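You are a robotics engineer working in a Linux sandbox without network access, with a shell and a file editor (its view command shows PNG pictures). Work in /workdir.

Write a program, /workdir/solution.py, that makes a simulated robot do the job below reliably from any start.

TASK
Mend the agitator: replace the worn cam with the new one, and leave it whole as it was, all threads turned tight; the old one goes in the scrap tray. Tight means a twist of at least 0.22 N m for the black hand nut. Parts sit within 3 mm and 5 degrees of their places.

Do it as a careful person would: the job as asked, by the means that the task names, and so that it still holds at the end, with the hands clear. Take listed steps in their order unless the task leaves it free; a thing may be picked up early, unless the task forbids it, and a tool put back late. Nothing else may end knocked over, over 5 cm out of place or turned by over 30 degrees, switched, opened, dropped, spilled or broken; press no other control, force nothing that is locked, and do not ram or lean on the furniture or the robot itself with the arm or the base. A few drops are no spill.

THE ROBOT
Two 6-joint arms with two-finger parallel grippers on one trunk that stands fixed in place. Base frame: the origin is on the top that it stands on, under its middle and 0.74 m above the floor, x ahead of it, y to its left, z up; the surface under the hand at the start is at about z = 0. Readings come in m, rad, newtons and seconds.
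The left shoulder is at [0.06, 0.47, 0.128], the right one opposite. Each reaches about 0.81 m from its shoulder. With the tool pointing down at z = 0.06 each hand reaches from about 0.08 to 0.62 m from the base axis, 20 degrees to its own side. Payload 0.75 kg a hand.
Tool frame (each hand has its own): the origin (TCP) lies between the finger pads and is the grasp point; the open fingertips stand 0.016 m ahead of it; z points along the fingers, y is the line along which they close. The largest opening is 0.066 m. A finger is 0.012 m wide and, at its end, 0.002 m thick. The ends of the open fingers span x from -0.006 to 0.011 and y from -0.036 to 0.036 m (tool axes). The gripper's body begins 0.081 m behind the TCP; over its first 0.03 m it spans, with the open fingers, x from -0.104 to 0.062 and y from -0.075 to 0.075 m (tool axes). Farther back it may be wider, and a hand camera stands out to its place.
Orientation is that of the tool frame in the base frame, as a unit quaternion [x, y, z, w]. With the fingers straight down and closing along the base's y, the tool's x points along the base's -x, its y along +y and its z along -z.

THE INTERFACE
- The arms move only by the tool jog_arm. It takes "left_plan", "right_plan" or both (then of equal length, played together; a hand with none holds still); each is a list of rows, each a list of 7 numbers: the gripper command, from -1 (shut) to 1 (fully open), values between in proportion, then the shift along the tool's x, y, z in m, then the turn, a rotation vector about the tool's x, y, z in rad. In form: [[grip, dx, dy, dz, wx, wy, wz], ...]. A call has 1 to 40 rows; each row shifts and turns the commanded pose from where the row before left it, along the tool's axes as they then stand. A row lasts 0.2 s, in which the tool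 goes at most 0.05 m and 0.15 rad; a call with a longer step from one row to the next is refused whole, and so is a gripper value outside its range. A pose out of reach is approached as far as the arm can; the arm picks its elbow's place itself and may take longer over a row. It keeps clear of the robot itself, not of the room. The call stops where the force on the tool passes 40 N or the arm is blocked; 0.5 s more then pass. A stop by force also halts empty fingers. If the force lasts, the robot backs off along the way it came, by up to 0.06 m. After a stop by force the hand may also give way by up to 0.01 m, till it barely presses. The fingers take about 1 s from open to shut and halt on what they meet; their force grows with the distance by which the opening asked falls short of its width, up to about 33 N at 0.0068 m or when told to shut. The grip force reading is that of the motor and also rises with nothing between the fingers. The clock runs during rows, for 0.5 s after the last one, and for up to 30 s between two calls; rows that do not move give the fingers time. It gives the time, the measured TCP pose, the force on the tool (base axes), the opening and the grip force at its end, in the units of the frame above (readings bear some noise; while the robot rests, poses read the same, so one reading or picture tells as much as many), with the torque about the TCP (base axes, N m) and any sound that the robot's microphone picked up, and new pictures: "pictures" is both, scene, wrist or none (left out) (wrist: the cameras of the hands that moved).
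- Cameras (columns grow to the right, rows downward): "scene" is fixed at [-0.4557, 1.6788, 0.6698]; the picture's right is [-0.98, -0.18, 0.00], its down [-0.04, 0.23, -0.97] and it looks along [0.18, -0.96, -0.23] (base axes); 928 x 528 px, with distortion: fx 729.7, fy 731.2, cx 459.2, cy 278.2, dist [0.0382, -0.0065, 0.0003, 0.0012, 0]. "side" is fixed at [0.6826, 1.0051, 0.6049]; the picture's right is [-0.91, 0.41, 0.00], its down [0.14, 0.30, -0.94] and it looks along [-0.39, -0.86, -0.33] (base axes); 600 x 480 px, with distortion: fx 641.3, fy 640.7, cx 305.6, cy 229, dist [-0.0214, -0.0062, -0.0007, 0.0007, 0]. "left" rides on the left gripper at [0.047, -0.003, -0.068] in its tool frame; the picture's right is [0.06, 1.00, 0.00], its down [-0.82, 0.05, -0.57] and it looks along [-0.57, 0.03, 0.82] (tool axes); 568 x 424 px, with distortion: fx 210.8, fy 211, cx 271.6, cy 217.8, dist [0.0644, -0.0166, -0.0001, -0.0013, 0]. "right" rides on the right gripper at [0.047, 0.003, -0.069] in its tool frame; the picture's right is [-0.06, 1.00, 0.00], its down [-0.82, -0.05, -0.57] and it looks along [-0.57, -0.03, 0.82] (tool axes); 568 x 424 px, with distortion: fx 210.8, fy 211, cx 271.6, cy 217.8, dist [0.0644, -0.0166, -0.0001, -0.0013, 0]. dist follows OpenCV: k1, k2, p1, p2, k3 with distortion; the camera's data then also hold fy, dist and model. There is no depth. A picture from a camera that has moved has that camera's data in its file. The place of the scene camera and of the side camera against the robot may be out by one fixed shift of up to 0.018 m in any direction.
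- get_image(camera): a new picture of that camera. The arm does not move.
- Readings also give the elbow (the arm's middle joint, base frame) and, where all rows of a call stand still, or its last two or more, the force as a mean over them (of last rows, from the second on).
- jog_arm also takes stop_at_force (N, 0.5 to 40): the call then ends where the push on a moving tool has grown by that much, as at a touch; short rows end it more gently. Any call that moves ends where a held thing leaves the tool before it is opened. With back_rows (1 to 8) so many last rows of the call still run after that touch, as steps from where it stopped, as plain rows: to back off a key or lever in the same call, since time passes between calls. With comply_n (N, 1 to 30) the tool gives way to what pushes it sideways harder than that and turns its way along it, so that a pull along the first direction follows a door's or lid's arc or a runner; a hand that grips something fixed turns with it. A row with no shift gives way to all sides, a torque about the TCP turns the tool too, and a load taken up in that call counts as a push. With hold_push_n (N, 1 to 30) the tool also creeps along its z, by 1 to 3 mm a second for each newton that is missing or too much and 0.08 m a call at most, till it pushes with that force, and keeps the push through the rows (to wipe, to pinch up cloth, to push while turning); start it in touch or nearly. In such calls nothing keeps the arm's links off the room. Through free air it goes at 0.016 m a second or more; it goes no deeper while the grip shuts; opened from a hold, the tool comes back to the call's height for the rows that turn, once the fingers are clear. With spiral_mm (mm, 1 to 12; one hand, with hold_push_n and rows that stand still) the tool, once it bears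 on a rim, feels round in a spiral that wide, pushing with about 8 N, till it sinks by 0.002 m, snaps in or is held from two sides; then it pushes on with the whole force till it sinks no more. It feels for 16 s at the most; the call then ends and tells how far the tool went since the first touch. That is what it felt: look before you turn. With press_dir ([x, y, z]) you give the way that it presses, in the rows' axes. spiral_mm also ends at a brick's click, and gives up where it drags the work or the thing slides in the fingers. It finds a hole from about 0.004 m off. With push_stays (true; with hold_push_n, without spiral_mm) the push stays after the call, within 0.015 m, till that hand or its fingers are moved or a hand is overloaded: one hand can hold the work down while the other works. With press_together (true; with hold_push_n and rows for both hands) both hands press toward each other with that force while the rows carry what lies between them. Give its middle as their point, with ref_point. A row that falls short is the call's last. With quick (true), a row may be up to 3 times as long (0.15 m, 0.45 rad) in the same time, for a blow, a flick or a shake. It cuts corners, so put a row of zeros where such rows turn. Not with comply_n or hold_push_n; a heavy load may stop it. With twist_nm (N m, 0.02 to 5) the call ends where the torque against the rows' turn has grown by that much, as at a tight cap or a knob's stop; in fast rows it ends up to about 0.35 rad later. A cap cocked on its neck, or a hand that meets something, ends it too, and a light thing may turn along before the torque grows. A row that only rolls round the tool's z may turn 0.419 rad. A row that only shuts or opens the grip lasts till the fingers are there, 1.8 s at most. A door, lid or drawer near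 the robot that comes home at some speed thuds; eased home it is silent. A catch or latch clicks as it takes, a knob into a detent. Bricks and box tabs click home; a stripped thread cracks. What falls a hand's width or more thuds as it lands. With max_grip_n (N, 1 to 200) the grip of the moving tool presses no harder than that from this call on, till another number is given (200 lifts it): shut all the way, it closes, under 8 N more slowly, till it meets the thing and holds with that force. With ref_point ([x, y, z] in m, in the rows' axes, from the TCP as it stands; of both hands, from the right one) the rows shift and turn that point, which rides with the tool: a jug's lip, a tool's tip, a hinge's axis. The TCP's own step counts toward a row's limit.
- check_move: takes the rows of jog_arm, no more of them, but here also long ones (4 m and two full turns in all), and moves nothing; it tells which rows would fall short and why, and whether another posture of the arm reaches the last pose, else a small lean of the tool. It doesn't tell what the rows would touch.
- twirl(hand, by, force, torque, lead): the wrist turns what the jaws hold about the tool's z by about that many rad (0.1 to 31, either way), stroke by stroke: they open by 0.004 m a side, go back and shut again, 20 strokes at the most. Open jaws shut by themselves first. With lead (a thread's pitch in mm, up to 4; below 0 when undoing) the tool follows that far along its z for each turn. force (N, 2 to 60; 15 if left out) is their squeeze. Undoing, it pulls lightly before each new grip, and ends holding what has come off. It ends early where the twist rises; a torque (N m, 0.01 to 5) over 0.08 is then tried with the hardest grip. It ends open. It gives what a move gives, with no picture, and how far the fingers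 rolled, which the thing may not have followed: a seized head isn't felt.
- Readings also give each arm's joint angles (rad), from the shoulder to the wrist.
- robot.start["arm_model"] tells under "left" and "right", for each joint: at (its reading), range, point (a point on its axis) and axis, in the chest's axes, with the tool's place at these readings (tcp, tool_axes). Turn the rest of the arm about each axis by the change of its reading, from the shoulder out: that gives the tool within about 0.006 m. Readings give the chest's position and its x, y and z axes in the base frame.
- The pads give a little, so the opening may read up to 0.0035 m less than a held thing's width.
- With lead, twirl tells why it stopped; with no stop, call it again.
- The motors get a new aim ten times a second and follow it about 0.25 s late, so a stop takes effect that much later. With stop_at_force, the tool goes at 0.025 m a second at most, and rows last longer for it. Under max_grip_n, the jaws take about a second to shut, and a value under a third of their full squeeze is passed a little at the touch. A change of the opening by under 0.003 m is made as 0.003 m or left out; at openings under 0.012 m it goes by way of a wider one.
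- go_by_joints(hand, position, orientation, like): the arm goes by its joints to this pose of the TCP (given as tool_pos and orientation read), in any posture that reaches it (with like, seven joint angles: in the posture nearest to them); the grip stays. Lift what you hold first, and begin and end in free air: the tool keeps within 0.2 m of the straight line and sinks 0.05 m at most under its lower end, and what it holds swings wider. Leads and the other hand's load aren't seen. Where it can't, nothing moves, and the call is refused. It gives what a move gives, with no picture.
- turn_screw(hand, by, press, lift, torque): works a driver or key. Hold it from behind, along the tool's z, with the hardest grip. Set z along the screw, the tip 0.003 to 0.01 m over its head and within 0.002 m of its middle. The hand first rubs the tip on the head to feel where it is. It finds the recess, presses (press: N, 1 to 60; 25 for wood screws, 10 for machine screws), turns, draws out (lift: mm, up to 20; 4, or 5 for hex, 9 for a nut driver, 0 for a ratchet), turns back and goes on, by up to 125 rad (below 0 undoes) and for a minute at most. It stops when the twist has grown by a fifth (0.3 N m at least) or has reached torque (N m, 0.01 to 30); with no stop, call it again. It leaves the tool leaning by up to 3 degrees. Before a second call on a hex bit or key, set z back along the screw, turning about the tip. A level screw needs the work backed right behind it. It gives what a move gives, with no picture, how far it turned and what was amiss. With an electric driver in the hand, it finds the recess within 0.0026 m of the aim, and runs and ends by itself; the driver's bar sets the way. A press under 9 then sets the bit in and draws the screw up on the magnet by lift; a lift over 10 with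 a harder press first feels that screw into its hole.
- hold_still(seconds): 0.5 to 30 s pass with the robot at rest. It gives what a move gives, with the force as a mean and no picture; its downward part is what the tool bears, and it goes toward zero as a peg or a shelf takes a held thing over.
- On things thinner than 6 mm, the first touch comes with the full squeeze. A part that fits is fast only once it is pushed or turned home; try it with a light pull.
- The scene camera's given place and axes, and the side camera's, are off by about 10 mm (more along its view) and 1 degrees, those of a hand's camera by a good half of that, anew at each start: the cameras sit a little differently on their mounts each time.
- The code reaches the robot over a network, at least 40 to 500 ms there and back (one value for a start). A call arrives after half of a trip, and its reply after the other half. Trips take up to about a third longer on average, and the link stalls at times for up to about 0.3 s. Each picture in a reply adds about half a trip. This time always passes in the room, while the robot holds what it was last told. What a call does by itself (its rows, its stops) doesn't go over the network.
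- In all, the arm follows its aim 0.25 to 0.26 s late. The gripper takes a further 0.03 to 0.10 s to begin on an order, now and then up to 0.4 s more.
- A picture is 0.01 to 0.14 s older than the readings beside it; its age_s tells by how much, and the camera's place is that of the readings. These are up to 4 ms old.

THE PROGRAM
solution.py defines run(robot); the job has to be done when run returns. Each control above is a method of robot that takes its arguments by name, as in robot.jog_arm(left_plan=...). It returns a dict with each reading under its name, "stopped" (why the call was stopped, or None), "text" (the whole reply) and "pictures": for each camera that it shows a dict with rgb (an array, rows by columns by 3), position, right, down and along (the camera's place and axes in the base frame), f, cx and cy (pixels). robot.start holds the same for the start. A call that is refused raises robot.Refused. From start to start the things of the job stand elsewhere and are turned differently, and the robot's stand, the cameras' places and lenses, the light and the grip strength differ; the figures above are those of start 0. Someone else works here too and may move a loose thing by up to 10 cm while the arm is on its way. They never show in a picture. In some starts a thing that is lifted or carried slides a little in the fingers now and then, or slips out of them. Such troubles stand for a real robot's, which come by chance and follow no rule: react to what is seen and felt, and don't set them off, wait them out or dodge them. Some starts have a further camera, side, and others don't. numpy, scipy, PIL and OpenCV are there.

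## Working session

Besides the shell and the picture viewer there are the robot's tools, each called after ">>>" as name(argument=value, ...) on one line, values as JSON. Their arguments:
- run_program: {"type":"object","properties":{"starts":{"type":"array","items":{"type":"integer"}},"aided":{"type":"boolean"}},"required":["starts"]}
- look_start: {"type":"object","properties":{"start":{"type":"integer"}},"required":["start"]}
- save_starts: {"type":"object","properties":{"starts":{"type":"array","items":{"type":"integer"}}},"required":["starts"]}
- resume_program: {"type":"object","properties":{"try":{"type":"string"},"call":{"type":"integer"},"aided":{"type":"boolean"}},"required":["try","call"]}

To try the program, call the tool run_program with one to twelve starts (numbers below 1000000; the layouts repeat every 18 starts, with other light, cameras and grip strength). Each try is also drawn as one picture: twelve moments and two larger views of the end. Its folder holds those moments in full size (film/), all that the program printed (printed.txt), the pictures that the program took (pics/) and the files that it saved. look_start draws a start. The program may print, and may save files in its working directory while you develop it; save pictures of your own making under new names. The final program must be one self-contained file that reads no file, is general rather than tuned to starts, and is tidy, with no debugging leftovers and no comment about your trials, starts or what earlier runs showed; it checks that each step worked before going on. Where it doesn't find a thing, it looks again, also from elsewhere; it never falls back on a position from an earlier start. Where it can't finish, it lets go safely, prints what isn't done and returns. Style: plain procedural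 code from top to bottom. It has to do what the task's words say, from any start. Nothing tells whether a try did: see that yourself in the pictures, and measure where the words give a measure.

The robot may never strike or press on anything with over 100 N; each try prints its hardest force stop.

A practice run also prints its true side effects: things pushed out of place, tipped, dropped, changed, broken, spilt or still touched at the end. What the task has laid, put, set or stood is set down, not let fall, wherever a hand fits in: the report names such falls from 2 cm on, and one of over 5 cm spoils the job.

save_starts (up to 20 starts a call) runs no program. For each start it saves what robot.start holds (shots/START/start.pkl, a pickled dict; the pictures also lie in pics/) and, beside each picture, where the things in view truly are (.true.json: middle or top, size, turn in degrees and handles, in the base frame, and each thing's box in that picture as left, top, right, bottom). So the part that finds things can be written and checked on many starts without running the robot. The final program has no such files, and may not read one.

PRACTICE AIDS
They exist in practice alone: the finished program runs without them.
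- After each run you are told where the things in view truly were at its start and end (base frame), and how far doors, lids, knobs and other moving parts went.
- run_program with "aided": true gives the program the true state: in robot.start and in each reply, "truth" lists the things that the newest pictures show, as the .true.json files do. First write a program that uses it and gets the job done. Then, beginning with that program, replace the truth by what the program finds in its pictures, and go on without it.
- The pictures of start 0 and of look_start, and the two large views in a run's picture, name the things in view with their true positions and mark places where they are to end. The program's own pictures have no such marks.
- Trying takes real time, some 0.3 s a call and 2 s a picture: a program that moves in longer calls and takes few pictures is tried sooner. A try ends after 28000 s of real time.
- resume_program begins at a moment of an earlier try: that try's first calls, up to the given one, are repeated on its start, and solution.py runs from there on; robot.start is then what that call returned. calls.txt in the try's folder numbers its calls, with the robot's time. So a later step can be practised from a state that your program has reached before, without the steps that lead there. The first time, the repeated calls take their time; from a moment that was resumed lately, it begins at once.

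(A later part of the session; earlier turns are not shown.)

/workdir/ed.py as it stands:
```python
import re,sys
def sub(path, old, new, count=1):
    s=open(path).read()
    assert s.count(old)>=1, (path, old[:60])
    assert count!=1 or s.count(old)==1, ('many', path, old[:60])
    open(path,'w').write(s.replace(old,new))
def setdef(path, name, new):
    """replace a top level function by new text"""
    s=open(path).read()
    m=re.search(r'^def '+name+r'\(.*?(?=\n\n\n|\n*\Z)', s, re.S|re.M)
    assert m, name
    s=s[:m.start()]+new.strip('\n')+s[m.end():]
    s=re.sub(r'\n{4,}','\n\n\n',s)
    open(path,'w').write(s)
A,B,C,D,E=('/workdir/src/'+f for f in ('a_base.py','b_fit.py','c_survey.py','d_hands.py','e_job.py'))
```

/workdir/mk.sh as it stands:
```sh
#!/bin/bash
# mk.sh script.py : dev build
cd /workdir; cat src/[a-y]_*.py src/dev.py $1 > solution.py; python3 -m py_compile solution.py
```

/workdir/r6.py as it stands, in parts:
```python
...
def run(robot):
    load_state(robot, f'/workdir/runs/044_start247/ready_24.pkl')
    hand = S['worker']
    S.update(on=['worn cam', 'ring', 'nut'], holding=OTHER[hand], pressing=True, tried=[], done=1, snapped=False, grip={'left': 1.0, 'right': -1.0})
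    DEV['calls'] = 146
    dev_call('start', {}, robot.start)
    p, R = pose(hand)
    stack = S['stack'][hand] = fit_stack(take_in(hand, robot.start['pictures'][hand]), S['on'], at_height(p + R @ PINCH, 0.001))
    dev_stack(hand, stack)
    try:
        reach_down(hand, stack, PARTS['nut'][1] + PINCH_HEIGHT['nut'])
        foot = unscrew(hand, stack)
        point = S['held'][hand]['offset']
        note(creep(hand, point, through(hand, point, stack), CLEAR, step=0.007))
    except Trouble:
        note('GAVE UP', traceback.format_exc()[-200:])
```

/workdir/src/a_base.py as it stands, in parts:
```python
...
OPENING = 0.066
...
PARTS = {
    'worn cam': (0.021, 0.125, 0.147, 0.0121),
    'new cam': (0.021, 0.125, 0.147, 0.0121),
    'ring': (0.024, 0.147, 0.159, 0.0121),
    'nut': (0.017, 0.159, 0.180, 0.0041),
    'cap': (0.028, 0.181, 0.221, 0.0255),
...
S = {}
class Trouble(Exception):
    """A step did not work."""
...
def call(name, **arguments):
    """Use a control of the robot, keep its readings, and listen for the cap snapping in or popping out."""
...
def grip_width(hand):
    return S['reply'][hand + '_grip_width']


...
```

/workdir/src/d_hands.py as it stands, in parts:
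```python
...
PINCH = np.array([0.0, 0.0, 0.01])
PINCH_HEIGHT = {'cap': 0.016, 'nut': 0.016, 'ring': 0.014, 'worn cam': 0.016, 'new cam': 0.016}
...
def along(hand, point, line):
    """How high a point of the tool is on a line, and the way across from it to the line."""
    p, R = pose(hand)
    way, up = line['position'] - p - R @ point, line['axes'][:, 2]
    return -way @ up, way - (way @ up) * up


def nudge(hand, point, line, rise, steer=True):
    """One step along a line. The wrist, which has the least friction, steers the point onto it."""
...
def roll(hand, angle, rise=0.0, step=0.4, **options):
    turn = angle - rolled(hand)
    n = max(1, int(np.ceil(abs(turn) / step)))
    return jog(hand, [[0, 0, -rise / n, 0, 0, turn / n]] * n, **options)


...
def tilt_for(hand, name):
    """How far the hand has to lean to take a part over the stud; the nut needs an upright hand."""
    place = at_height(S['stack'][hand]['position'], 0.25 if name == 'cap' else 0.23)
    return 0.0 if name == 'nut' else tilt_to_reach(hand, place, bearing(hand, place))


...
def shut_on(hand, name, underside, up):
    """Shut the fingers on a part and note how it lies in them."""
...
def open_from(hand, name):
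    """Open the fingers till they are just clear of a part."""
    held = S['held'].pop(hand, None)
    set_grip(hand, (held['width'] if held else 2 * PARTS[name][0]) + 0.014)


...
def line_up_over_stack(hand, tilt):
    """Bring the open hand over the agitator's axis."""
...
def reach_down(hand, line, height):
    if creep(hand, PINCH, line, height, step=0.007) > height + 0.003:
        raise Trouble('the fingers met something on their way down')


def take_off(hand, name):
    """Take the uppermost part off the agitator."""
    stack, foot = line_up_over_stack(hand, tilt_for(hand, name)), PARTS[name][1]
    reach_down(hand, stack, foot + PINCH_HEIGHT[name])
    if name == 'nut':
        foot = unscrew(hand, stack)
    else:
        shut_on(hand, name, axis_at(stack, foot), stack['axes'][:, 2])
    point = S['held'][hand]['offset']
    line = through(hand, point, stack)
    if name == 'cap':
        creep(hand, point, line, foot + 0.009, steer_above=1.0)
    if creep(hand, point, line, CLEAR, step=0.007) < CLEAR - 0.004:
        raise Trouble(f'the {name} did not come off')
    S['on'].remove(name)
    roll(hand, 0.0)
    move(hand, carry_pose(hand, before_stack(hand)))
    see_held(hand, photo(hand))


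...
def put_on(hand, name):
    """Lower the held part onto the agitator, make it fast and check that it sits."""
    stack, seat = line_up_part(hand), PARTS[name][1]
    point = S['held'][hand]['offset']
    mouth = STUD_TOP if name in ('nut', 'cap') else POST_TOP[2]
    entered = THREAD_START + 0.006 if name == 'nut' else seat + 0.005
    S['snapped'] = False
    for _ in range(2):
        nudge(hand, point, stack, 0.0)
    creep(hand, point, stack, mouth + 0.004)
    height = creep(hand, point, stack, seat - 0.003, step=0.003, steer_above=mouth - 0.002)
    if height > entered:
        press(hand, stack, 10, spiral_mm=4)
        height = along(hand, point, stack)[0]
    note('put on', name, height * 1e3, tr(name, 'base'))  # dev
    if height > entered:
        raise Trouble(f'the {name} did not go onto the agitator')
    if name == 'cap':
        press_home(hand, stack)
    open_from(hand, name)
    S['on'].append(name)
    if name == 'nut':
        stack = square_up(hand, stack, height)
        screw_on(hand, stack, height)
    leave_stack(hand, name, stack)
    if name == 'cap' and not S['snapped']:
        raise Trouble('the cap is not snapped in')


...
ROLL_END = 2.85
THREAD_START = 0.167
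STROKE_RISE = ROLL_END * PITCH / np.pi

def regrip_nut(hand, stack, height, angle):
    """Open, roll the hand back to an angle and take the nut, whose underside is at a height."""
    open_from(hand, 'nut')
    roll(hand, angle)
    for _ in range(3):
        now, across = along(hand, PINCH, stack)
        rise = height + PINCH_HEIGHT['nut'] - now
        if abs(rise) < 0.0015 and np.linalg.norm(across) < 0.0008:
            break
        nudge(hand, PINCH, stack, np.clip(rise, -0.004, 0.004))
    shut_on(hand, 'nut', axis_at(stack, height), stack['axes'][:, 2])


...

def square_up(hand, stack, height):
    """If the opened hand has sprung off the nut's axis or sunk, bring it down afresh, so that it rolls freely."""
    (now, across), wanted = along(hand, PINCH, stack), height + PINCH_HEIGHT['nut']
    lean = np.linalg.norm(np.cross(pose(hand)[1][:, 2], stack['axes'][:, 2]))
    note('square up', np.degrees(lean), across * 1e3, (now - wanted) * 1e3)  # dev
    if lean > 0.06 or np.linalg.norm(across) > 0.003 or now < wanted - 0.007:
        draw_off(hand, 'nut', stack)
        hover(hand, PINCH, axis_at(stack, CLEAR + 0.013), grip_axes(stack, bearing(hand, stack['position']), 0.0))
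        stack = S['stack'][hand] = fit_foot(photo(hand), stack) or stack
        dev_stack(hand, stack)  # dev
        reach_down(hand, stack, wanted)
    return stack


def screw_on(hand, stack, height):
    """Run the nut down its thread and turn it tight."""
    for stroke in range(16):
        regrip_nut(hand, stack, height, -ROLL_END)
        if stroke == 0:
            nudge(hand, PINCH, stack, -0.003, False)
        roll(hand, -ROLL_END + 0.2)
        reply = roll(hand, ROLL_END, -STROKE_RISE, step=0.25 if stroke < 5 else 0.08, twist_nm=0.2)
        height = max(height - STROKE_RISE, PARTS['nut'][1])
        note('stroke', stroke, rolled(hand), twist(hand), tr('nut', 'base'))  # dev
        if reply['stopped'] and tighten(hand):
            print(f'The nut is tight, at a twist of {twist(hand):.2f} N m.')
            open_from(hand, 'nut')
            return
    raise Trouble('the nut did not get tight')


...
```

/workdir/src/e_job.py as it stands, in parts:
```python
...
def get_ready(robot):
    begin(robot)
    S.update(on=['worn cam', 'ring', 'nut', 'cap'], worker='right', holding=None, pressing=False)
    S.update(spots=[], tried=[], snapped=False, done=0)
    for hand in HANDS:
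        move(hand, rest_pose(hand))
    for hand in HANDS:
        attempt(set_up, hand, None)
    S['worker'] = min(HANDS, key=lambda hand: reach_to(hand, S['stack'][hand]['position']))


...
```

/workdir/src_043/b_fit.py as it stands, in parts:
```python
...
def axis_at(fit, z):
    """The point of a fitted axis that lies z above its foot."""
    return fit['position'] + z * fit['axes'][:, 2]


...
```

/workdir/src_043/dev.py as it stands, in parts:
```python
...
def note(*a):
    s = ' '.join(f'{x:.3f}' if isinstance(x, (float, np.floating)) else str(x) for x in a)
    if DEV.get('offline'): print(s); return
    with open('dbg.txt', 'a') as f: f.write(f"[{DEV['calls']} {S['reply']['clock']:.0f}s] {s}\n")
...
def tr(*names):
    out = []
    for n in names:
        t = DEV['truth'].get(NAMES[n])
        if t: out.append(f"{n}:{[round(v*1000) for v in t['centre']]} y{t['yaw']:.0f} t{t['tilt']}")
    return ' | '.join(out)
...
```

```bash
cd /workdir && for d in $(ls -d runs/*/ | tail -1); do echo $d; grep -v "base yaw\|shut left\|creep\|nudge" $d/dbg.txt | sed 's/H \[[^]]*\]//' | cut -c1-200; done
```

```text
runs/056_start247/
[147 230s]    . _run_cod  W [3.6, -9.8, 4.3] T 0.040 0.066 [271.56  29.25 229.76] -0.050 base:[262.  30.  96.] y-87 t0 | nut:[262.  30. 177.] y23 t0
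[147 230s] stack left (array([271.1 ,  31.44,   0.09]), array([ 0.12, -0.1 ]), np.float64(0.54), 160) base:[262, 30, 96] y-87 t0
[155 238s]    . set_grip  W [2.8, -7.0, 1.3] T -0.070 0.048 [269.95  31.08 185.33] -0.040 base:[262.  30.  96.] y-87 t0 | nut:[262.  30. 177.] y23 t0
[156 241s]    . roll  W [1.3, -3.9, -0.5] T 0.030 0.048 [269.94  32.19 184.39] 2.840 base:[262.  30.  96.] y-87 t0 | nut:[262.  30. 177.] y23 t0
[159 244s]    . set_grip  W [0.9, -2.0, -1.0] T 0.050 0.031 [271.22  30.81 184.68] 2.840 base:[262.  30.  96.] y-87 t0 | nut:[262.  30. 177.] y23 t0
[160 246s]    . roll  W [2.2, -0.9, 0.3] T -0.510 0.032 [273.02  31.71 184.69] 2.090 base:[261.  31.  96.] y-61 t0 | nut:[261.  31. 177.] y51 t0
[161 248s]    >> jog_arm {} ['stopped in row 6 (left hand): the held thing left the tool; the commanded pose is now the measured one']
[161 248s]    . roll  W [0.9, 0.3, 2.5] T 0.030 0.000 [283.07  42.81 189.52] 0.080 base:[280.  19.  96.] y-62 t0 | nut:[280.  19. 178.] y59 t6
[161 248s] GAVE UP / n, 0, 0, turn / n]] * n, **options)
  File "solution.py", line 227, in jog
    raise Trouble(f"the {held['name']} slipped out of the fingers")
<run_path>.Trouble: the nut slipped out of the fingers
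```

```bash
cd /workdir && python3 - <<'EOF'
exec(open('/workdir/ed.py').read())
sub(D,"""    stack, foot = line_up_over_stack(hand, tilt_for(hand, name)), PARTS[name][1]
    reach_down(hand, stack, foot + PINCH_HEIGHT[name])
    if name == 'nut':
        foot = unscrew(hand, stack)
""","""    stack, foot = line_up_over_stack(hand, tilt_for(hand, name)), S['nut foot'] if name == 'nut' else PARTS[name][1]
    reach_down(hand, stack, foot + PINCH_HEIGHT[name])
    if name == 'nut':
        unscrew(hand, stack)
""")
sub(D,"""        stack = square_up(hand, stack, height)
        screw_on(hand, stack, height)
""","""        S['nut foot'] = height
        stack = square_up(hand, stack)
        screw_on(hand, stack)
""")
setdef(D,'regrip_nut','''def regrip_nut(hand, stack, angle):
    """Open, roll the hand back to an angle and take the nut again."""
    open_from(hand, 'nut')
    roll(hand, angle)
    for _ in range(3):
        now, across = along(hand, PINCH, stack)
        rise = S['nut foot'] + PINCH_HEIGHT['nut'] - now
        if abs(rise) < 0.0015 and np.linalg.norm(across) < 0.0008:
            break
        nudge(hand, PINCH, stack, np.clip(rise, -0.004, 0.004))
    shut_on(hand, 'nut', axis_at(stack, S['nut foot']), stack['axes'][:, 2])
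''')
setdef(D,'unscrew','''def follows_pull(hand, stack):
    """Whether the held nut comes up under a light pull; if not, the pull is taken back."""
    before = along(hand, PINCH, stack)[0]
    nudge(hand, PINCH, stack, 0.013, False)
    note('pull', (along(hand, PINCH, stack)[0] - before) * 1e3, S['reply'][hand + '_force'], tr('nut'))  # dev
    if along(hand, PINCH, stack)[0] > before + 0.003:
        return True
    nudge(hand, PINCH, stack, -0.013, False)
    return False


def unscrew(hand, stack):
    """Undo the nut stroke by stroke till it comes up. One that may be loose already is tried first, as it can bind."""
    for stroke in range(16):
        regrip_nut(hand, stack, ROLL_END)
        if stroke == 0:
            if S['nut foot'] > THREAD_START - 0.004 and follows_pull(hand, stack):
                return
            roll(hand, ROLL_END - 0.8, step=0.2)
        roll(hand, -ROLL_END, STROKE_RISE)
        S['nut foot'] = min(S['nut foot'] + STROKE_RISE, THREAD_START)
        if S['nut foot'] > THREAD_START - 0.0005 and follows_pull(hand, stack):
            return
    raise Trouble('the nut did not come loose')
''')
sub(D,"def square_up(hand, stack, height):","def square_up(hand, stack):")
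sub(D,"along(hand, PINCH, stack), height + PINCH_HEIGHT['nut']","along(hand, PINCH, stack), S['nut foot'] + PINCH_HEIGHT['nut']")
sub(D,"def screw_on(hand, stack, height):","def screw_on(hand, stack):")
sub(D,"regrip_nut(hand, stack, height, -ROLL_END)","regrip_nut(hand, stack, -ROLL_END)")
sub(D,"        height = max(height - STROKE_RISE, PARTS['nut'][1])","        S['nut foot'] = max(S['nut foot'] - STROKE_RISE, PARTS['nut'][1])")
sub(E,"    S.update(spots=[], tried=[], snapped=False, done=0)\n","    S.update({'nut foot': PARTS['nut'][1]}, spots=[], tried=[], snapped=False, done=0)\n")
s=open('r6.py').read()
s=s.replace("reach_down(hand, stack, PARTS['nut'][1] +","S['nut foot'] = THREAD_START\n        reach_down(hand, stack, S['nut foot'] +")
open('r6.py','w').write(s)
EOF
./mk.sh r6.py
```

```text
(no output)
```

>>> resume_program(try="043_start247", call=147, aided=true)

```text
start 247: the program ran to its end; ended at 246 s after 14 calls; force stops 0; side effects: agitator auger is still touched; agitator nut is still touched; picture: runs/057_start247/film.png
truly, at the start (base frame, m): agitator base middle [0.26, 0.025, 0.096], turned -89.0 degrees; agitator auger middle [0.26, 0.025, 0.09], turned -89.0 degrees; new cam middle [0.245, 0.335, 0.016], turned -90.0 degrees; thrust ring middle [0.26, 0.025, 0.153], turned -89.0 degrees; black hand nut middle [0.26, 0.025, 0.169], turned -89.0 degrees; blue softener cap middle [0.26, 0.025, 0.201], turned -89.0 degrees; worn cam middle [0.26, 0.025, 0.136], turned -89.0 degrees; scrap tray top [0.245, -0.17, 0.005], turned -110.0 degrees; scrap tray middle [0.245, -0.17, 0.015], turned -110.0 degrees; agitator leaflet middle [0.485, 0.007, 0.133], turned -88.0 degrees; spares tray middle [0.265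, 0.29, 0.007], turned -90.0 degrees
truly, at the end (base frame, m): agitator base middle [0.261, 0.032, 0.096], turned -88.0 degrees; agitator auger middle [0.261, 0.031, 0.09], turned -87.0 degrees; new cam middle [0.245, 0.335, 0.016], turned -90.0 degrees; thrust ring middle [0.261, 0.031, 0.153], turned -87.0 degrees; black hand nut middle [0.261, 0.031, 0.211], turned 23.0 degrees; blue softener cap middle [0.117, 0.126, 0.02], turned -107.0 degrees; worn cam middle [0.261, 0.031, 0.136], turned -87.0 degrees; scrap tray top [0.245, -0.17, 0.005], turned -110.0 degrees; agitator leaflet middle [0.485, 0.007, 0.133], turned -88.0 degrees; scrap tray middle [0.245, -0.17, 0.015], turned -110.0 degrees; spares tray middle [0.265, 0.29, 0.007], turned -90.0 degrees
```

```bash
cd /workdir && for d in $(ls -d runs/*/ | tail -1); do echo $d; grep -v "base yaw\|shut left\|creep\|nudge" $d/dbg.txt | sed 's/H \[[^]]*\]//' | cut -c1-200; done
```

```text
runs/057_start247/
[147 230s]    . _run_cod  W [4.1, -9.4, 2.9] T 0.060 0.066 [271.66  29.35 229.86] -0.050 base:[262.  30.  96.] y-87 t0 | nut:[262.  30. 177.] y23 t0
[147 230s] stack left (array([271.07,  31.32,   0.1 ]), array([ 0.12, -0.09]), np.float64(0.55), 161) base:[262, 30, 96] y-87 t0
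[154 237s]    . set_grip  W [4.2, -7.6, 1.2] T -0.040 0.048 [271.7   32.17 193.  ] -0.040 base:[262.  30.  96.] y-87 t0 | nut:[262.  30. 177.] y23 t0
[155 240s]    . roll  W [0.3, -2.7, -0.3] T 0.060 0.048 [271.31  32.27 193.09] 2.840 base:[262.  30.  96.] y-87 t0 | nut:[262.  30. 177.] y23 t0
[157 242s]    . set_grip  W [2.2, -5.9, 0.5] T 0.030 0.031 [271.6   30.5  192.98] 2.840 base:[262.  30.  96.] y-87 t0 | nut:[262.  30. 177.] y23 t0
[158 243s] pull 6.949 [-0.5, 0.8, -2.9] nut:[261, 32, 184] y23 t0
[161 246s] 0.201
```

```bash
cd /workdir && cat r4.py; cat none.py; cat > r9.py <<'EOF'
# full program with drops injected near the stud
import random
_nudge = nudge
def plan_drops():
    n = int(os.getcwd().split('start')[-1])
    cases = [('cap', 'take_off'), ('nut', 'take_off'), ('ring', 'take_off'), ('worn cam', 'take_off'),
             ('new cam', 'put_on'), ('ring', 'put_on'), ('nut', 'put_on'), ('cap', 'put_on')]
    rnd = random.Random(n)
    out = {}
    for k in (n % 8, (n + 3) % 8):
        name, phase = cases[k]
        out[name, phase] = rnd.uniform(max(PARTS[name][1] + 0.008, 0.16), 0.198)
    return out
DROPS = plan_drops()
def nudge(hand, point, line, rise, steer=True):
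    held = S['held'].get(hand)
    names = [f.name for f in traceback.extract_stack()]
    for (name, phase), z in list(DROPS.items()):
        if held and held['name'] == name and names[-3:-1] == [phase, 'creep']:
            h = along(hand, held['offset'], S['stack'][hand])[0]
            if (h > z) == (phase == 'take_off'):
                del DROPS[name, phase]
                note('INJECT', name, phase, h * 1e3)
                call('jog_arm', **{hand + '_plan': [[min(1, 2 * (held['width'] + .008) / OPENING - 1), 0, 0, 0, 0, 0, 0]]})
                call('jog_arm', **{hand + '_plan': [[-1, 0, 0, 0, 0, 0, 0]]})
                note('INJECTED', grip_width(hand), tr(name, 'base'))
    _nudge(hand, point, line, rise, steer)
EOF
./mk.sh r9.py
```

```text
def lift_again(hand, name):
    if DEV.pop('dropped', None):
        raise Trouble('dropped')
    S['spots'] = free_spots(hand)
    pick_up(hand, name)
    note('PICKED', name, tr(name))
    set_down(hand, S['spots'])
    check_standing(hand, name)
def drop(hand, name):
    open_from(hand, name)
    set_grip(hand, OPENING)
    DEV['dropped'] = True
    note('DROPPED', name)
def run(robot):
    try:
        get_ready(robot)
        hand = S['worker']
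        make_ready(hand, 'cap')
        take_off(hand, 'cap')
        drop(hand, 'cap')
        attempt(lift_again, hand, 'cap')
        note('OK 1', tr('cap', 'base'))
        look_at_stack(hand)
        pick_up(hand, 'cap')
        move(hand, carry_pose(hand, at_height(pose(hand)[0], 0.17)))
        drop(hand, 'cap')
        attempt(lift_again, hand, 'cap')
        note('OK 2', tr('cap', 'base'))
        hand = 'left'
        look_at_stack(hand)
        S['spots'] = free_spots(hand)
        pick_up(hand, 'new cam')
        move(hand, carry_pose(hand, at_height(pose(hand)[0], 0.12)), carry_pose(hand, before_stack(hand)))
        drop(hand, 'new cam')
        attempt(lift_again, hand, 'new cam')
        note('OK 3', tr('new cam', 'base'))
    except Exception:
        note('GAVE UP', traceback.format_exc()[-900:])
```

>>> run_program(starts=[170,171,172,173,174,175,176,177,178,179,180,181], aided=true)

```text
start 170: the program ran to its end; ended at 996 s after 769 calls; force stops 0; side effects: none; picture: runs/058_start170/film.png
truly, at the start (base frame, m): agitator base middle [0.196, -0.047, 0.096], turned -101.0 degrees; agitator auger middle [0.196, -0.047, 0.09], turned -101.0 degrees; new cam middle [0.245, 0.235, 0.016], turned -90.0 degrees; thrust ring middle [0.196, -0.047, 0.153], turned -101.0 degrees; black hand nut middle [0.196, -0.047, 0.169], turned -101.0 degrees; blue softener cap middle [0.196, -0.047, 0.201], turned -101.0 degrees; worn cam middle [0.196, -0.047, 0.136], turned -101.0 degrees; scrap tray top [0.26, -0.335, 0.005], turned -83.0 degrees; scrap tray middle [0.26, -0.335, 0.015], turned -83.0 degrees; spares tray middle [0.265, 0.19, 0.007], turned -90.0 degrees; agitator leaflet middle [0.489, -0.09, 0.133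], turned -92.0 degrees
truly, at the end (base frame, m): agitator base middle [0.2, -0.057, 0.096], turned -102.0 degrees; agitator auger middle [0.2, -0.058, 0.09], turned -103.0 degrees; new cam middle [0.2, -0.058, 0.136], turned -103.0 degrees; thrust ring middle [0.2, -0.057, 0.153], turned -109.0 degrees; black hand nut middle [0.2, -0.057, 0.169], turned -172.0 degrees; blue softener cap middle [0.2, -0.057, 0.201], turned -165.0 degrees; worn cam middle [0.261, -0.333, 0.016], turned -128.0 degrees; scrap tray top [0.26, -0.335, 0.005], turned -83.0 degrees; scrap tray middle [0.26, -0.335, 0.015], turned -83.0 degrees; spares tray middle [0.265, 0.19, 0.007], turned -90.0 degrees; agitator leaflet middle [0.489, -0.09, 0.133], turned -92.0 degrees
Trying again because the ring slipped out of the fingers.
Trying again because the ring slipped out of the fingers.
Trying again because the ring slipped out of the fingers.
The nut is tight, at a twist of 0.79 N m.
Trying again because the cap slipped out of the fingers.
The agitator is mended, and the worn cam lies in the scrap tray.

start 171: the program ran to its end; ended at 1103 s after 704 calls; force stops 0; side effects: none; picture: runs/058_start171/film.png
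truly, at the start (base frame, m): agitator base middle [0.2, -0.002, 0.096], turned -108.0 degrees; agitator auger middle [0.2, -0.002, 0.09], turned -108.0 degrees; new cam middle [0.295, 0.285, 0.016], turned -90.0 degrees; thrust ring middle [0.2, -0.002, 0.153], turned -108.0 degrees; black hand nut middle [0.2, -0.002, 0.169], turned -108.0 degrees; blue softener cap middle [0.2, -0.002, 0.201], turned -108.0 degrees; worn cam middle [0.2, -0.002, 0.136], turned -108.0 degrees; scrap tray top [0.278, -0.26, 0.005], turned -75.0 degrees; spares tray middle [0.315, 0.24, 0.007], turned -90.0 degrees; scrap tray middle [0.278, -0.26, 0.015], turned -75.0 degrees; agitator leaflet middle [0.537, -0.052, 0.133], turned -88.0 degrees
truly, at the end (base frame, m): agitator base middle [0.206, -0.013, 0.096], turned -106.0 degrees; agitator auger middle [0.207, -0.013, 0.09], turned -107.0 degrees; new cam middle [0.207, -0.012, 0.136], turned -107.0 degrees; thrust ring middle [0.206, -0.013, 0.153], turned -107.0 degrees; black hand nut middle [0.206, -0.013, 0.169], turned 51.0 degrees; blue softener cap middle [0.206, -0.013, 0.201], turned -148.0 degrees; worn cam middle [0.278, -0.259, 0.016], turned -128.0 degrees; scrap tray top [0.278, -0.26, 0.005], turned -75.0 degrees; scrap tray middle [0.278, -0.26, 0.015], turned -75.0 degrees; spares tray middle [0.315, 0.24, 0.007], turned -90.0 degrees
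Trying again because the cap slipped out of the fingers.
Trying again because the worn cam slipped out of the fingers.
Trying again because the nut slipped out of the fingers.
The nut is tight, at a twist of 0.60 N m.
The agitator is mended, and the worn cam lies in the scrap tray.

start 172: the program ran to its end; ended at 1152 s after 790 calls; force stops 0; side effects: none; picture: runs/058_start172/film.png
truly, at the start (base frame, m): agitator base middle [0.182, -0.044, 0.096], turned -118.0 degrees; agitator auger middle [0.182, -0.044, 0.09], turned -118.0 degrees; new cam middle [0.295, 0.285, 0.016], turned -90.0 degrees; thrust ring middle [0.182, -0.044, 0.153], turned -118.0 degrees; black hand nut middle [0.182, -0.044, 0.169], turned -118.0 degrees; blue softener cap middle [0.182, -0.044, 0.201], turned -118.0 degrees; worn cam middle [0.182, -0.044, 0.136], turned -118.0 degrees; scrap tray top [0.307, -0.264, 0.005], turned -102.0 degrees; scrap tray middle [0.307, -0.264, 0.015], turned -102.0 degrees; agitator leaflet middle [0.54, -0.032, 0.133], turned -89.0 degrees; spares tray middle [0.315, 0.24, 0.007], turned -90.0 degrees
truly, at the end (base frame, m): agitator base middle [0.2, -0.055, 0.096], turned -119.0 degrees; agitator auger middle [0.2, -0.055, 0.09], turned -118.0 degrees; new cam middle [0.2, -0.055, 0.136], turned -119.0 degrees; thrust ring middle [0.2, -0.055, 0.153], turned 19.0 degrees; black hand nut middle [0.2, -0.055, 0.169], turned -178.0 degrees; blue softener cap middle [0.2, -0.055, 0.201], turned -109.0 degrees; worn cam middle [0.308, -0.269, 0.016], turned -149.0 degrees; scrap tray top [0.307, -0.264, 0.005], turned -102.0 degrees; scrap tray middle [0.307, -0.264, 0.015], turned -102.0 degrees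; spares tray middle [0.315, 0.24, 0.007], turned -90.0 degrees
Trying again because the ring slipped out of the fingers.
Trying again because the new cam slipped out of the fingers.
The nut is tight, at a twist of 0.46 N m.
Trying again because the cap did not go onto the agitator.
The agitator is mended, and the worn cam lies in the scrap tray.

start 173: the program ran to its end; ended at 963 s after 701 calls; force stops 0; side effects: none; picture: runs/058_start173/film.png
truly, at the start (base frame, m): agitator base middle [0.204, -0.049, 0.096], turned -84.0 degrees; agitator auger middle [0.204, -0.049, 0.09], turned -84.0 degrees; new cam middle [0.195, 0.285, 0.016], turned -90.0 degrees; thrust ring middle [0.204, -0.049, 0.153], turned -84.0 degrees; black hand nut middle [0.204, -0.049, 0.169], turned -84.0 degrees; blue softener cap middle [0.204, -0.049, 0.201], turned -84.0 degrees; worn cam middle [0.204, -0.049, 0.136], turned -84.0 degrees; scrap tray top [0.215, -0.27, 0.005], turned -76.0 degrees; agitator leaflet middle [0.415, -0.05, 0.133], turned -90.0 degrees; scrap tray middle [0.215, -0.27, 0.015], turned -76.0 degrees; spares tray middle [0.215, 0.24, 0.007], turned -90.0 degrees
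truly, at the end (base frame, m): agitator base middle [0.206, -0.064, 0.096], turned -83.0 degrees; agitator auger middle [0.206, -0.064, 0.09], turned -83.0 degrees; new cam middle [0.206, -0.064, 0.136], turned -85.0 degrees; thrust ring middle [0.206, -0.064, 0.153], turned -75.0 degrees; black hand nut middle [0.206, -0.064, 0.169], turned -133.0 degrees; blue softener cap middle [0.206, -0.064, 0.201], turned -122.0 degrees; worn cam middle [0.217, -0.27, 0.016], turned -101.0 degrees; scrap tray top [0.215, -0.27, 0.005], turned -76.0 degrees; scrap tray middle [0.215, -0.27, 0.015], turned -76.0 degrees; spares tray middle [0.215, 0.24, 0.007], turned -90.0 degrees; agitator leaflet middle [0.415, -0.05, 0.133], turned -90.0 degrees
Trying again because something is in the way of the cap.
Trying again because the ring slipped out of the fingers.
The nut is tight, at a twist of 0.56 N m.
The agitator is mended, and the worn cam lies in the scrap tray.

start 174: the program ran to its end; ended at 981 s after 735 calls; force stops 0; side effects: none; picture: runs/058_start174/film.png
truly, at the start (base frame, m): agitator base middle [0.189, -0.028, 0.096], turned -109.0 degrees; agitator auger middle [0.189, -0.028, 0.09], turned -109.0 degrees; new cam middle [0.195, 0.285, 0.016], turned -90.0 degrees; thrust ring middle [0.189, -0.028, 0.153], turned -109.0 degrees; black hand nut middle [0.189, -0.028, 0.169], turned -109.0 degrees; blue softener cap middle [0.189, -0.028, 0.201], turned -109.0 degrees; worn cam middle [0.189, -0.028, 0.136], turned -109.0 degrees; scrap tray top [0.204, -0.257, 0.005], turned -109.0 degrees; agitator leaflet middle [0.421, -0.015, 0.133], turned -92.0 degrees; scrap tray middle [0.204, -0.257, 0.015], turned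 -109.0 degrees; spares tray middle [0.215, 0.24, 0.007], turned -90.0 degrees
truly, at the end (base frame, m): agitator base middle [0.191, -0.038, 0.096], turned -106.0 degrees; agitator auger middle [0.191, -0.037, 0.09], turned -105.0 degrees; new cam middle [0.191, -0.037, 0.136], turned -103.0 degrees; thrust ring middle [0.191, -0.037, 0.153], turned -106.0 degrees; black hand nut middle [0.191, -0.038, 0.169], turned -52.0 degrees; blue softener cap middle [0.191, -0.038, 0.201], turned -108.0 degrees; worn cam middle [0.203, -0.257, 0.016], turned -114.0 degrees; scrap tray top [0.204, -0.257, 0.005], turned -109.0 degrees; scrap tray middle [0.204, -0.257, 0.015], turned -109.0 degrees; spares tray middle [0.215, 0.24, 0.007], turned -90.0 degrees; agitator leaflet middle [0.421, -0.015, 0.133], turned -92.0 degrees
Trying again because the nut slipped out of the fingers.
Trying again because the nut slipped out of the fingers.
The nut is tight, at a twist of 0.50 N m.
The agitator is mended, and the worn cam lies in the scrap tray.

start 175: the program ran to its end; ended at 1058 s after 701 calls; force stops 0; side effects: none; picture: runs/058_start175/film.png
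truly, at the start (base frame, m): agitator base middle [0.26, 0.025, 0.096], turned -89.0 degrees; agitator auger middle [0.26, 0.025, 0.09], turned -89.0 degrees; new cam middle [0.245, 0.335, 0.016], turned -90.0 degrees; thrust ring middle [0.26, 0.025, 0.153], turned -89.0 degrees; black hand nut middle [0.26, 0.025, 0.169], turned -89.0 degrees; blue softener cap middle [0.26, 0.025, 0.201], turned -89.0 degrees; worn cam middle [0.26, 0.025, 0.136], turned -89.0 degrees; scrap tray top [0.245, -0.17, 0.005], turned -110.0 degrees; spares tray middle [0.265, 0.29, 0.007], turned -90.0 degrees; agitator leaflet middle [0.485, 0.007, 0.133], turned -88.0 degrees; scrap tray middle [0.245, -0.17, 0.015], turned -110.0 degrees
truly, at the end (base frame, m): agitator base middle [0.266, 0.039, 0.096], turned -87.0 degrees; agitator auger middle [0.266, 0.04, 0.09], turned -85.0 degrees; new cam middle [0.266, 0.039, 0.136], turned -81.0 degrees; thrust ring middle [0.266, 0.04, 0.153], turned -87.0 degrees; black hand nut middle [0.266, 0.039, 0.169], turned -125.0 degrees; blue softener cap middle [0.266, 0.039, 0.201], turned -96.0 degrees; worn cam middle [0.243, -0.166, 0.016], turned -95.0 degrees; scrap tray top [0.245, -0.17, 0.005], turned -110.0 degrees; spares tray middle [0.265, 0.29, 0.007], turned -90.0 degrees; scrap tray middle [0.245, -0.17, 0.015], turned -110.0 degrees
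Trying again because the ring slipped out of the fingers.
The nut is tight, at a twist of 0.52 N m.
Trying again because the cap did not go onto the agitator.
The agitator is mended, and the worn cam lies in the scrap tray.

start 176: the program ran to its end; ended at 885 s after 666 calls; force stops 0; side effects: none; picture: runs/058_start176/film.png
truly, at the start (base frame, m): agitator base middle [0.199, -0.01, 0.096], turned -123.0 degrees; agitator auger middle [0.199, -0.01, 0.09], turned -123.0 degrees; new cam middle [0.295, 0.285, 0.016], turned -90.0 degrees; thrust ring middle [0.199, -0.01, 0.153], turned -123.0 degrees; black hand nut middle [0.199, -0.01, 0.169], turned -123.0 degrees; blue softener cap middle [0.199, -0.01, 0.201], turned -123.0 degrees; worn cam middle [0.199, -0.01, 0.136], turned -123.0 degrees; scrap tray top [0.285, -0.279, 0.005], turned -87.0 degrees; spares tray middle [0.315, 0.24, 0.007], turned -90.0 degrees; scrap tray middle [0.285, -0.279, 0.015], turned -87.0 degrees; agitator leaflet middle [0.526, -0.024, 0.133], turned -89.0 degrees
truly, at the end (base frame, m): agitator base middle [0.202, -0.021, 0.096], turned -121.0 degrees; agitator auger middle [0.202, -0.021, 0.09], turned -118.0 degrees; new cam middle [0.202, -0.021, 0.136], turned -120.0 degrees; thrust ring middle [0.201, -0.02, 0.153], turned -146.0 degrees; black hand nut middle [0.202, -0.021, 0.169], turned -169.0 degrees; blue softener cap middle [0.202, -0.021, 0.201], turned -118.0 degrees; worn cam middle [0.287, -0.28, 0.016], turned -158.0 degrees; scrap tray top [0.285, -0.279, 0.005], turned -87.0 degrees; scrap tray middle [0.285, -0.279, 0.015], turned -87.0 degrees; spares tray middle [0.315, 0.24, 0.007], turned -90.0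 degrees
Trying again because the worn cam slipped out of the fingers.
The nut is tight, at a twist of 0.51 N m.
The agitator is mended, and the worn cam lies in the scrap tray.

start 177: the program ran to its end; ended at 780 s after 639 calls; force stops 0; side effects: none; picture: runs/058_start177/film.png
truly, at the start (base frame, m): agitator base middle [0.23, -0.024, 0.096], turned -139.0 degrees; agitator auger middle [0.23, -0.024, 0.09], turned -139.0 degrees; new cam middle [0.295, 0.285, 0.016], turned -90.0 degrees; thrust ring middle [0.23, -0.024, 0.153], turned -139.0 degrees; black hand nut middle [0.23, -0.024, 0.169], turned -139.0 degrees; blue softener cap middle [0.23, -0.024, 0.201], turned -139.0 degrees; worn cam middle [0.23, -0.024, 0.136], turned -139.0 degrees; scrap tray top [0.292, -0.264, 0.005], turned -67.0 degrees; spares tray middle [0.315, 0.24, 0.007], turned -90.0 degrees; agitator leaflet middle [0.527, -0.047, 0.133], turned -93.0 degrees; scrap tray middle [0.292, -0.264, 0.015], turned -67.0 degrees
truly, at the end (base frame, m): agitator base middle [0.234, -0.035, 0.096], turned -140.0 degrees; agitator auger middle [0.234, -0.035, 0.09], turned -139.0 degrees; new cam middle [0.234, -0.035, 0.136], turned -141.0 degrees; thrust ring middle [0.234, -0.034, 0.153], turned -158.0 degrees; black hand nut middle [0.234, -0.035, 0.169], turned -174.0 degrees; blue softener cap middle [0.234, -0.035, 0.201], turned -145.0 degrees; worn cam middle [0.294, -0.261, 0.016], turned -168.0 degrees; scrap tray top [0.292, -0.264, 0.005], turned -67.0 degrees; scrap tray middle [0.292, -0.264, 0.015], turned -67.0 degrees; spares tray middle [0.315, 0.24, 0.007], turned -90.0 degrees
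Trying again because the new cam slipped out of the fingers.
The nut is tight, at a twist of 0.49 N m.
The agitator is mended, and the worn cam lies in the scrap tray.

start 178: the program ran to its end; ended at 1168 s after 817 calls; force stops 0; side effects: none; picture: runs/058_start178/film.png
truly, at the start (base frame, m): agitator base middle [0.207, 0.004, 0.096], turned -108.0 degrees; agitator auger middle [0.207, 0.004, 0.09], turned -108.0 degrees; new cam middle [0.195, 0.285, 0.016], turned -90.0 degrees; thrust ring middle [0.207, 0.004, 0.153], turned -108.0 degrees; black hand nut middle [0.207, 0.004, 0.169], turned -108.0 degrees; blue softener cap middle [0.207, 0.004, 0.201], turned -108.0 degrees; worn cam middle [0.207, 0.004, 0.136], turned -108.0 degrees; scrap tray top [0.191, -0.283, 0.005], turned -77.0 degrees; agitator leaflet middle [0.442, -0.02, 0.133], turned -90.0 degrees; spares tray middle [0.215, 0.24, 0.007], turned -90.0 degrees; scrap tray middle [0.191, -0.283, 0.015], turned -77.0 degrees
truly, at the end (base frame, m): agitator base middle [0.211, 0.012, 0.096], turned -108.0 degrees; agitator auger middle [0.211, 0.011, 0.09], turned -108.0 degrees; new cam middle [0.211, 0.011, 0.136], turned -109.0 degrees; thrust ring middle [0.211, 0.012, 0.153], turned -109.0 degrees; black hand nut middle [0.211, 0.012, 0.169], turned -149.0 degrees; blue softener cap middle [0.211, 0.012, 0.201], turned -108.0 degrees; worn cam middle [0.187, -0.284, 0.016], turned -116.0 degrees; scrap tray top [0.191, -0.283, 0.005], turned -77.0 degrees; scrap tray middle [0.191, -0.283, 0.015], turned -77.0 degrees; spares tray middle [0.215, 0.24, 0.007], turned -90.0 degrees; agitator leaflet middle [0.442, -0.02, 0.133], turned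 -90.0 degrees
Trying again because the ring slipped out of the fingers.
The nut is tight, at a twist of 0.70 N m.
The agitator is mended, and the worn cam lies in the scrap tray.

start 179: the program ran to its end; ended at 725 s after 590 calls; force stops 0; side effects: none; picture: runs/058_start179/film.png
truly, at the start (base frame, m): agitator base middle [0.25, 0.017, 0.096], turned -82.0 degrees; agitator auger middle [0.25, 0.017, 0.09], turned -82.0 degrees; new cam middle [0.295, 0.285, 0.016], turned -90.0 degrees; thrust ring middle [0.25, 0.017, 0.153], turned -82.0 degrees; black hand nut middle [0.25, 0.017, 0.169], turned -82.0 degrees; blue softener cap middle [0.25, 0.017, 0.201], turned -82.0 degrees; worn cam middle [0.25, 0.017, 0.136], turned -82.0 degrees; scrap tray top [0.277, -0.258, 0.005], turned -99.0 degrees; spares tray middle [0.315, 0.24, 0.007], turned -90.0 degrees; scrap tray middle [0.277, -0.258, 0.015], turned -99.0 degrees; agitator leaflet middle [0.542, -0.018, 0.133], turned -89.0 degrees
truly, at the end (base frame, m): agitator base middle [0.252, 0.027, 0.096], turned -82.0 degrees; agitator auger middle [0.253, 0.027, 0.09], turned -83.0 degrees; new cam middle [0.253, 0.027, 0.136], turned -84.0 degrees; thrust ring middle [0.252, 0.027, 0.153], turned -80.0 degrees; black hand nut middle [0.252, 0.027, 0.169], turned -144.0 degrees; blue softener cap middle [0.252, 0.027, 0.201], turned -81.0 degrees; worn cam middle [0.276, -0.257, 0.016], turned -104.0 degrees; scrap tray top [0.277, -0.258, 0.005], turned -99.0 degrees; scrap tray middle [0.277, -0.258, 0.015], turned -99.0 degrees; spares tray middle [0.315, 0.24, 0.007], turned -90.0 degrees
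The nut is tight, at a twist of 0.55 N m.
The agitator is mended, and the worn cam lies in the scrap tray.

start 180: the program ran to its end; ended at 1016 s after 773 calls; force stops 0; side effects: none; picture: runs/058_start180/film.png
truly, at the start (base frame, m): agitator base middle [0.218, -0.028, 0.096], turned -53.0 degrees; agitator auger middle [0.218, -0.028, 0.09], turned -53.0 degrees; new cam middle [0.295, 0.285, 0.016], turned -90.0 degrees; thrust ring middle [0.218, -0.028, 0.153], turned -53.0 degrees; black hand nut middle [0.218, -0.028, 0.169], turned -53.0 degrees; blue softener cap middle [0.218, -0.028, 0.201], turned -53.0 degrees; worn cam middle [0.218, -0.028, 0.136], turned -53.0 degrees; scrap tray top [0.308, -0.278, 0.005], turned -115.0 degrees; scrap tray middle [0.308, -0.278, 0.015], turned -115.0 degrees; spares tray middle [0.315, 0.24, 0.007], turned -90.0 degrees; agitator leaflet middle [0.53, -0.021, 0.133], turned -95.0 degrees
truly, at the end (base frame, m): agitator base middle [0.224, -0.034, 0.096], turned -53.0 degrees; agitator auger middle [0.225, -0.034, 0.09], turned -54.0 degrees; new cam middle [0.225, -0.034, 0.136], turned -145.0 degrees; thrust ring middle [0.225, -0.033, 0.153], turned -54.0 degrees; black hand nut middle [0.224, -0.034, 0.169], turned -102.0 degrees; blue softener cap middle [0.224, -0.034, 0.201], turned 37.0 degrees; worn cam middle [0.31, -0.276, 0.016], turned -85.0 degrees; scrap tray top [0.308, -0.278, 0.005], turned -115.0 degrees; scrap tray middle [0.308, -0.278, 0.015], turned -115.0 degrees; spares tray middle [0.315, 0.24, 0.007], turned -90.0 degrees
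Trying again because the new cam slipped out of the fingers.
The nut is tight, at a twist of 0.52 N m.
Trying again because the cap did not go onto the agitator.
The agitator is mended, and the worn cam lies in the scrap tray.

start 181: the program ran to its end; ended at 873 s after 651 calls; force stops 0; side effects: none; picture: runs/058_start181/film.png
truly, at the start (base frame, m): agitator base middle [0.243, 0.013, 0.096], turned -105.0 degrees; agitator auger middle [0.243, 0.013, 0.09], turned -105.0 degrees; new cam middle [0.295, 0.285, 0.016], turned -90.0 degrees; thrust ring middle [0.243, 0.013, 0.153], turned -105.0 degrees; black hand nut middle [0.243, 0.013, 0.169], turned -105.0 degrees; blue softener cap middle [0.243, 0.013, 0.201], turned -105.0 degrees; worn cam middle [0.243, 0.013, 0.136], turned -105.0 degrees; scrap tray top [0.286, -0.235, 0.005], turned -90.0 degrees; spares tray middle [0.315, 0.24, 0.007], turned -90.0 degrees; scrap tray middle [0.286, -0.235, 0.015], turned -90.0 degrees; agitator leaflet middle [0.541, -0.028, 0.133], turned -91.0 degrees
truly, at the end (base frame, m): agitator base middle [0.249, 0.021, 0.096], turned -105.0 degrees; agitator auger middle [0.25, 0.021, 0.09], turned -104.0 degrees; new cam middle [0.249, 0.021, 0.136], turned -105.0 degrees; thrust ring middle [0.249, 0.021, 0.153], turned -106.0 degrees; black hand nut middle [0.249, 0.021, 0.169], turned -130.0 degrees; blue softener cap middle [0.249, 0.021, 0.201], turned -102.0 degrees; worn cam middle [0.286, -0.237, 0.016], turned -121.0 degrees; scrap tray top [0.286, -0.235, 0.005], turned -90.0 degrees; scrap tray middle [0.286, -0.235, 0.015], turned -90.0 degrees; spares tray middle [0.315, 0.24, 0.007], turned -90.0 degrees
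Trying again because the ring slipped out of the fingers.
The nut is tight, at a twist of 0.54 N m.
The agitator is mended, and the worn cam lies in the scrap tray.
```

```bash
cd /workdir; for s in 170 171 172 173 174 175 176 177 178 179 180 181; do echo "== $s"; grep -h "INJECT\|TROUBLE\|WARNING\|recovered\|GAVE\|put on cap\|] eased [0-9]" runs/058_start$s/dbg.txt | sed 's/ | base.*//' | cut -c1-150; done
```

```text
== 170
[163 228s] INJECT ring take_off 194.512
[165 231s] INJECTED 0.000 ring:[197, -52, 153] y-107 t0
[166 232s] TROUBLE put_aside right ring the ring slipped out of the fingers
[175 243s] recovered ['worn cam', 'ring'] ring:[197, -52, 153] y-107 t0
[425 551s] INJECT ring put_on 191.031
[427 554s] INJECTED 0.005 ring:[199, -53, 153] y-107 t0
[428 555s] TROUBLE mount right ring the ring slipped out of the fingers
[439 568s] recovered ['new cam', 'ring'] ring:[199, -53, 153] y-107 t0
[463 594s] TROUBLE mount right ring the ring slipped out of the fingers
[478 610s] recovered ['new cam', 'ring'] ring:[198, -53, 153] y-109 t0
[678 876s] TROUBLE mount right cap the cap slipped out of the fingers
[699 902s] recovered ['new cam', 'ring', 'nut'] cap:[74, -176, 20] y-148 t0
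[750 966s] put on cap 183.069 cap:[200, -57, 202] y-165 t1
[752 971s] eased 181.455 [0.1, 2.1, 4.9] cap:[200, -57, 201] y-164 t0
== 171
[58 92s] TROUBLE put_aside right cap the cap slipped out of the fingers
[76 120s] recovered ['worn cam', 'ring', 'nut'] cap:[160, -182, 20] y-152 t0
[236 386s] INJECT worn cam take_off 196.928
[238 390s] INJECTED 0.000 worn cam:[204, -10, 136] y-103 t0
[239 391s] TROUBLE scrap right worn cam the worn cam slipped out of the fingers
[247 403s] recovered ['worn cam'] worn cam:[204, -9, 136] y-103 t0
[520 781s] INJECT nut put_on 184.041
[522 785s] INJECTED 0.005 nut:[206, -12, 177] y-108 t0
[523 786s] TROUBLE mount right nut the nut slipped out of the fingers
[534 802s] recovered ['new cam', 'ring', 'nut'] nut:[206, -12, 177] y-108 t0
[683 1063s] put on cap 182.974 cap:[206, -13, 202] y-150 t1
[686 1071s] eased 180.408 [-1.5, -0.5, 2.8] cap:[206, -13, 201] y-148 t0
== 172
[169 265s] TROUBLE put_aside right ring the ring slipped out of the fingers
[226 342s] recovered ['worn cam'] ring:[112, -268, 6] y22 t0
[330 487s] INJECT new cam put_on 172.512
[332 490s] INJECTED 0.007 new cam:[188, -49, 136] y-148 t0
[333 492s] TROUBLE mount left new cam the new cam slipped out of the fingers
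[345 508s] recovered ['new cam'] new cam:[189, -52, 136] y-148 t0
[684 980s] INJECT cap put_on 189.411
[686 984s] INJECTED 0.054 cap:[194, -54, 202] y-117 t0
[689 1002s] put on cap 187.352 cap:[196, -52, 201] y-111 t2
[689 1002s] TROUBLE mount right cap the cap did not go onto the agitator
[718 1044s] recovered ['new cam', 'ring', 'nut'] cap:[168, -236, 20] y-117 t0
[771 1119s] put on cap 183.507 cap:[200, -54, 202] y-109 t1
[773 1124s] eased 182.359 [0.0, 0.2, 5.6] cap:[199, -55, 201] y-109 t1
== 173
[55 78s] INJECT cap take_off 198.114
[57 81s] INJECTED 0.054 cap:[204, -54, 202] y-82 t0
[67 96s] TROUBLE put_aside right cap something is in the way of the cap
[106 146s] recovered ['worn cam', 'ring', 'nut'] cap:[22, -176, 20] y-95 t0
[455 617s] INJECT ring put_on 170.749
[457 621s] INJECTED 0.007 ring:[206, -63, 153] y-75 t0
[458 622s] TROUBLE mount right ring the ring slipped out of the fingers
[470 635s] recovered ['new cam', 'ring'] ring:[206, -63, 153] y-75 t0
[681 930s] put on cap 183.513 cap:[206, -63, 202] y-123 t0
[684 937s] eased 182.058 [-0.9, -0.7, 4.6] cap:[206, -64, 201] y-122 t0
== 174
[124 194s] INJECT nut take_off 184.061
[126 196s] INJECTED 0.000 nut:[191, -32, 177] y18 t0
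[127 197s] TROUBLE put_aside right nut the nut slipped out of the fingers
[136 210s] recovered ['worn cam', 'ring', 'nut'] nut:[191, -32, 177] y18 t0
[551 702s] INJECT nut put_on 190.369
[553 704s] INJECTED 0.000 nut:[193, -35, 177] y147 t0
[554 705s] TROUBLE mount right nut the nut slipped out of the fingers
[564 717s] recovered ['new cam', 'ring', 'nut'] nut:[193, -36, 177] y147 t0
[717 951s] put on cap 183.312 cap:[192, -37, 202] y-108 t1
[719 955s] eased 182.009 [-0.8, -0.3, 4.5] cap:[191, -38, 201] y-108 t0
== 175
[162 257s] INJECT ring take_off 168.760
[164 262s] INJECTED 0.007 ring:[262, 30, 153] y-86 t0
[165 263s] TROUBLE put_aside left ring the ring slipped out of the fingers
[175 276s] recovered ['worn cam', 'ring'] ring:[262, 30, 153] y-86 t0
[595 886s] INJECT cap put_on 189.927
[597 891s] INJECTED 0.054 cap:[262, 35, 202] y-89 t0
[600 904s] put on cap 187.753 cap:[264, 34, 201] y-94 t1
[600 904s] TROUBLE mount left cap the cap did not go onto the agitator
[629 948s] recovered ['new cam', 'ring', 'nut'] cap:[124, 204, 20] y-107 t0
[681 1023s] put on cap 182.952 cap:[265, 39, 202] y-96 t0
[683 1028s] eased 181.921 [0.2, -0.1, 4.3] cap:[266, 39, 201] y-96 t0
== 176
[55 77s] INJECT cap take_off 191.684
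[57 80s] INJECTED 0.055 cap:[200, -15, 202] y-122 t0
[211 297s] INJECT worn cam take_off 194.729
[213 301s] INJECTED 0.000 worn cam:[200, -16, 136] y-126 t0
[214 302s] TROUBLE scrap right worn cam the worn cam slipped out of the fingers
[222 312s] recovered ['worn cam'] worn cam:[200, -16, 136] y-126 t0
[646 852s] put on cap 183.329 cap:[202, -21, 202] y-120 t1
[649 858s] eased 181.204 [-1.5, -1.1, 4.2] cap:[202, -20, 201] y-119 t0
== 177
[262 332s] INJECT new cam put_on 178.827
[264 336s] INJECTED 0.005 new cam:[232, -29, 136] y-127 t0
[265 336s] TROUBLE mount left new cam the new cam slipped out of the fingers
[276 350s] recovered ['new cam'] new cam:[233, -31, 136] y-127 t0
[620 752s] put on cap 183.203 cap:[234, -35, 202] y-144 t1
[622 756s] eased 181.977 [-1.6, -0.9, 5.3] cap:[234, -35, 201] y-145 t0
== 178
[537 728s] INJECT ring put_on 193.560
[539 732s] INJECTED 0.000 ring:[212, 10, 153] y-108 t0
[540 733s] TROUBLE mount left ring the ring slipped out of the fingers
[550 746s] recovered ['new cam', 'ring'] ring:[211, 10, 153] y-109 t0
[798 1134s] put on cap 182.928 cap:[211, 12, 202] y-108 t1
[800 1139s] eased 181.751 [0.5, -1.0, 5.3] cap:[211, 12, 201] y-108 t0
== 179
[454 521s] INJECT nut put_on 171.951
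[456 523s] INJECTED 0.031 nut:[252, 26, 177] y-138 t0
[570 694s] put on cap 182.940 cap:[252, 27, 202] y-81 t1
[573 700s] eased 181.271 [-1.7, 3.4, 3.0] cap:[252, 27, 201] y-81 t0
== 180
[269 358s] INJECT new cam put_on 160.893
[271 362s] INJECTED 0.007 new cam:[220, -31, 136] y-126 t0
[272 363s] TROUBLE mount left new cam the new cam slipped out of the fingers
[285 380s] recovered ['new cam'] new cam:[220, -31, 136] y-126 t0
[637 824s] INJECT cap put_on 194.737
[639 827s] INJECTED 0.055 cap:[223, -31, 202] y-53 t0
[642 839s] put on cap 192.302 cap:[223, -31, 201] y-55 t1
[642 839s] TROUBLE mount right cap the cap did not go onto the agitator
[701 918s] recovered ['new cam', 'ring', 'nut'] cap:[110, -144, 20] y49 t0
[754 986s] put on cap 183.223 cap:[225, -34, 202] y38 t0
[756 991s] eased 182.165 [-0.2, 0.9, 5.1] cap:[224, -34, 201] y37 t0
== 181
[54 77s] INJECT cap take_off 191.798
[56 79s] INJECTED 0.052 cap:[244, 16, 202] y-103 t0
[385 506s] INJECT ring put_on 178.108
[387 510s] INJECTED 0.005 ring:[248, 19, 153] y-107 t0
[388 511s] TROUBLE mount left ring the ring slipped out of the fingers
[400 525s] recovered ['new cam', 'ring'] ring:[248, 19, 153] y-107 t0
[632 841s] put on cap 183.268 cap:[249, 21, 202] y-102 t1
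[634 846s] eased 182.072 [1.1, -3.8, 8.5] cap:[249, 20, 201] y-102 t1
```

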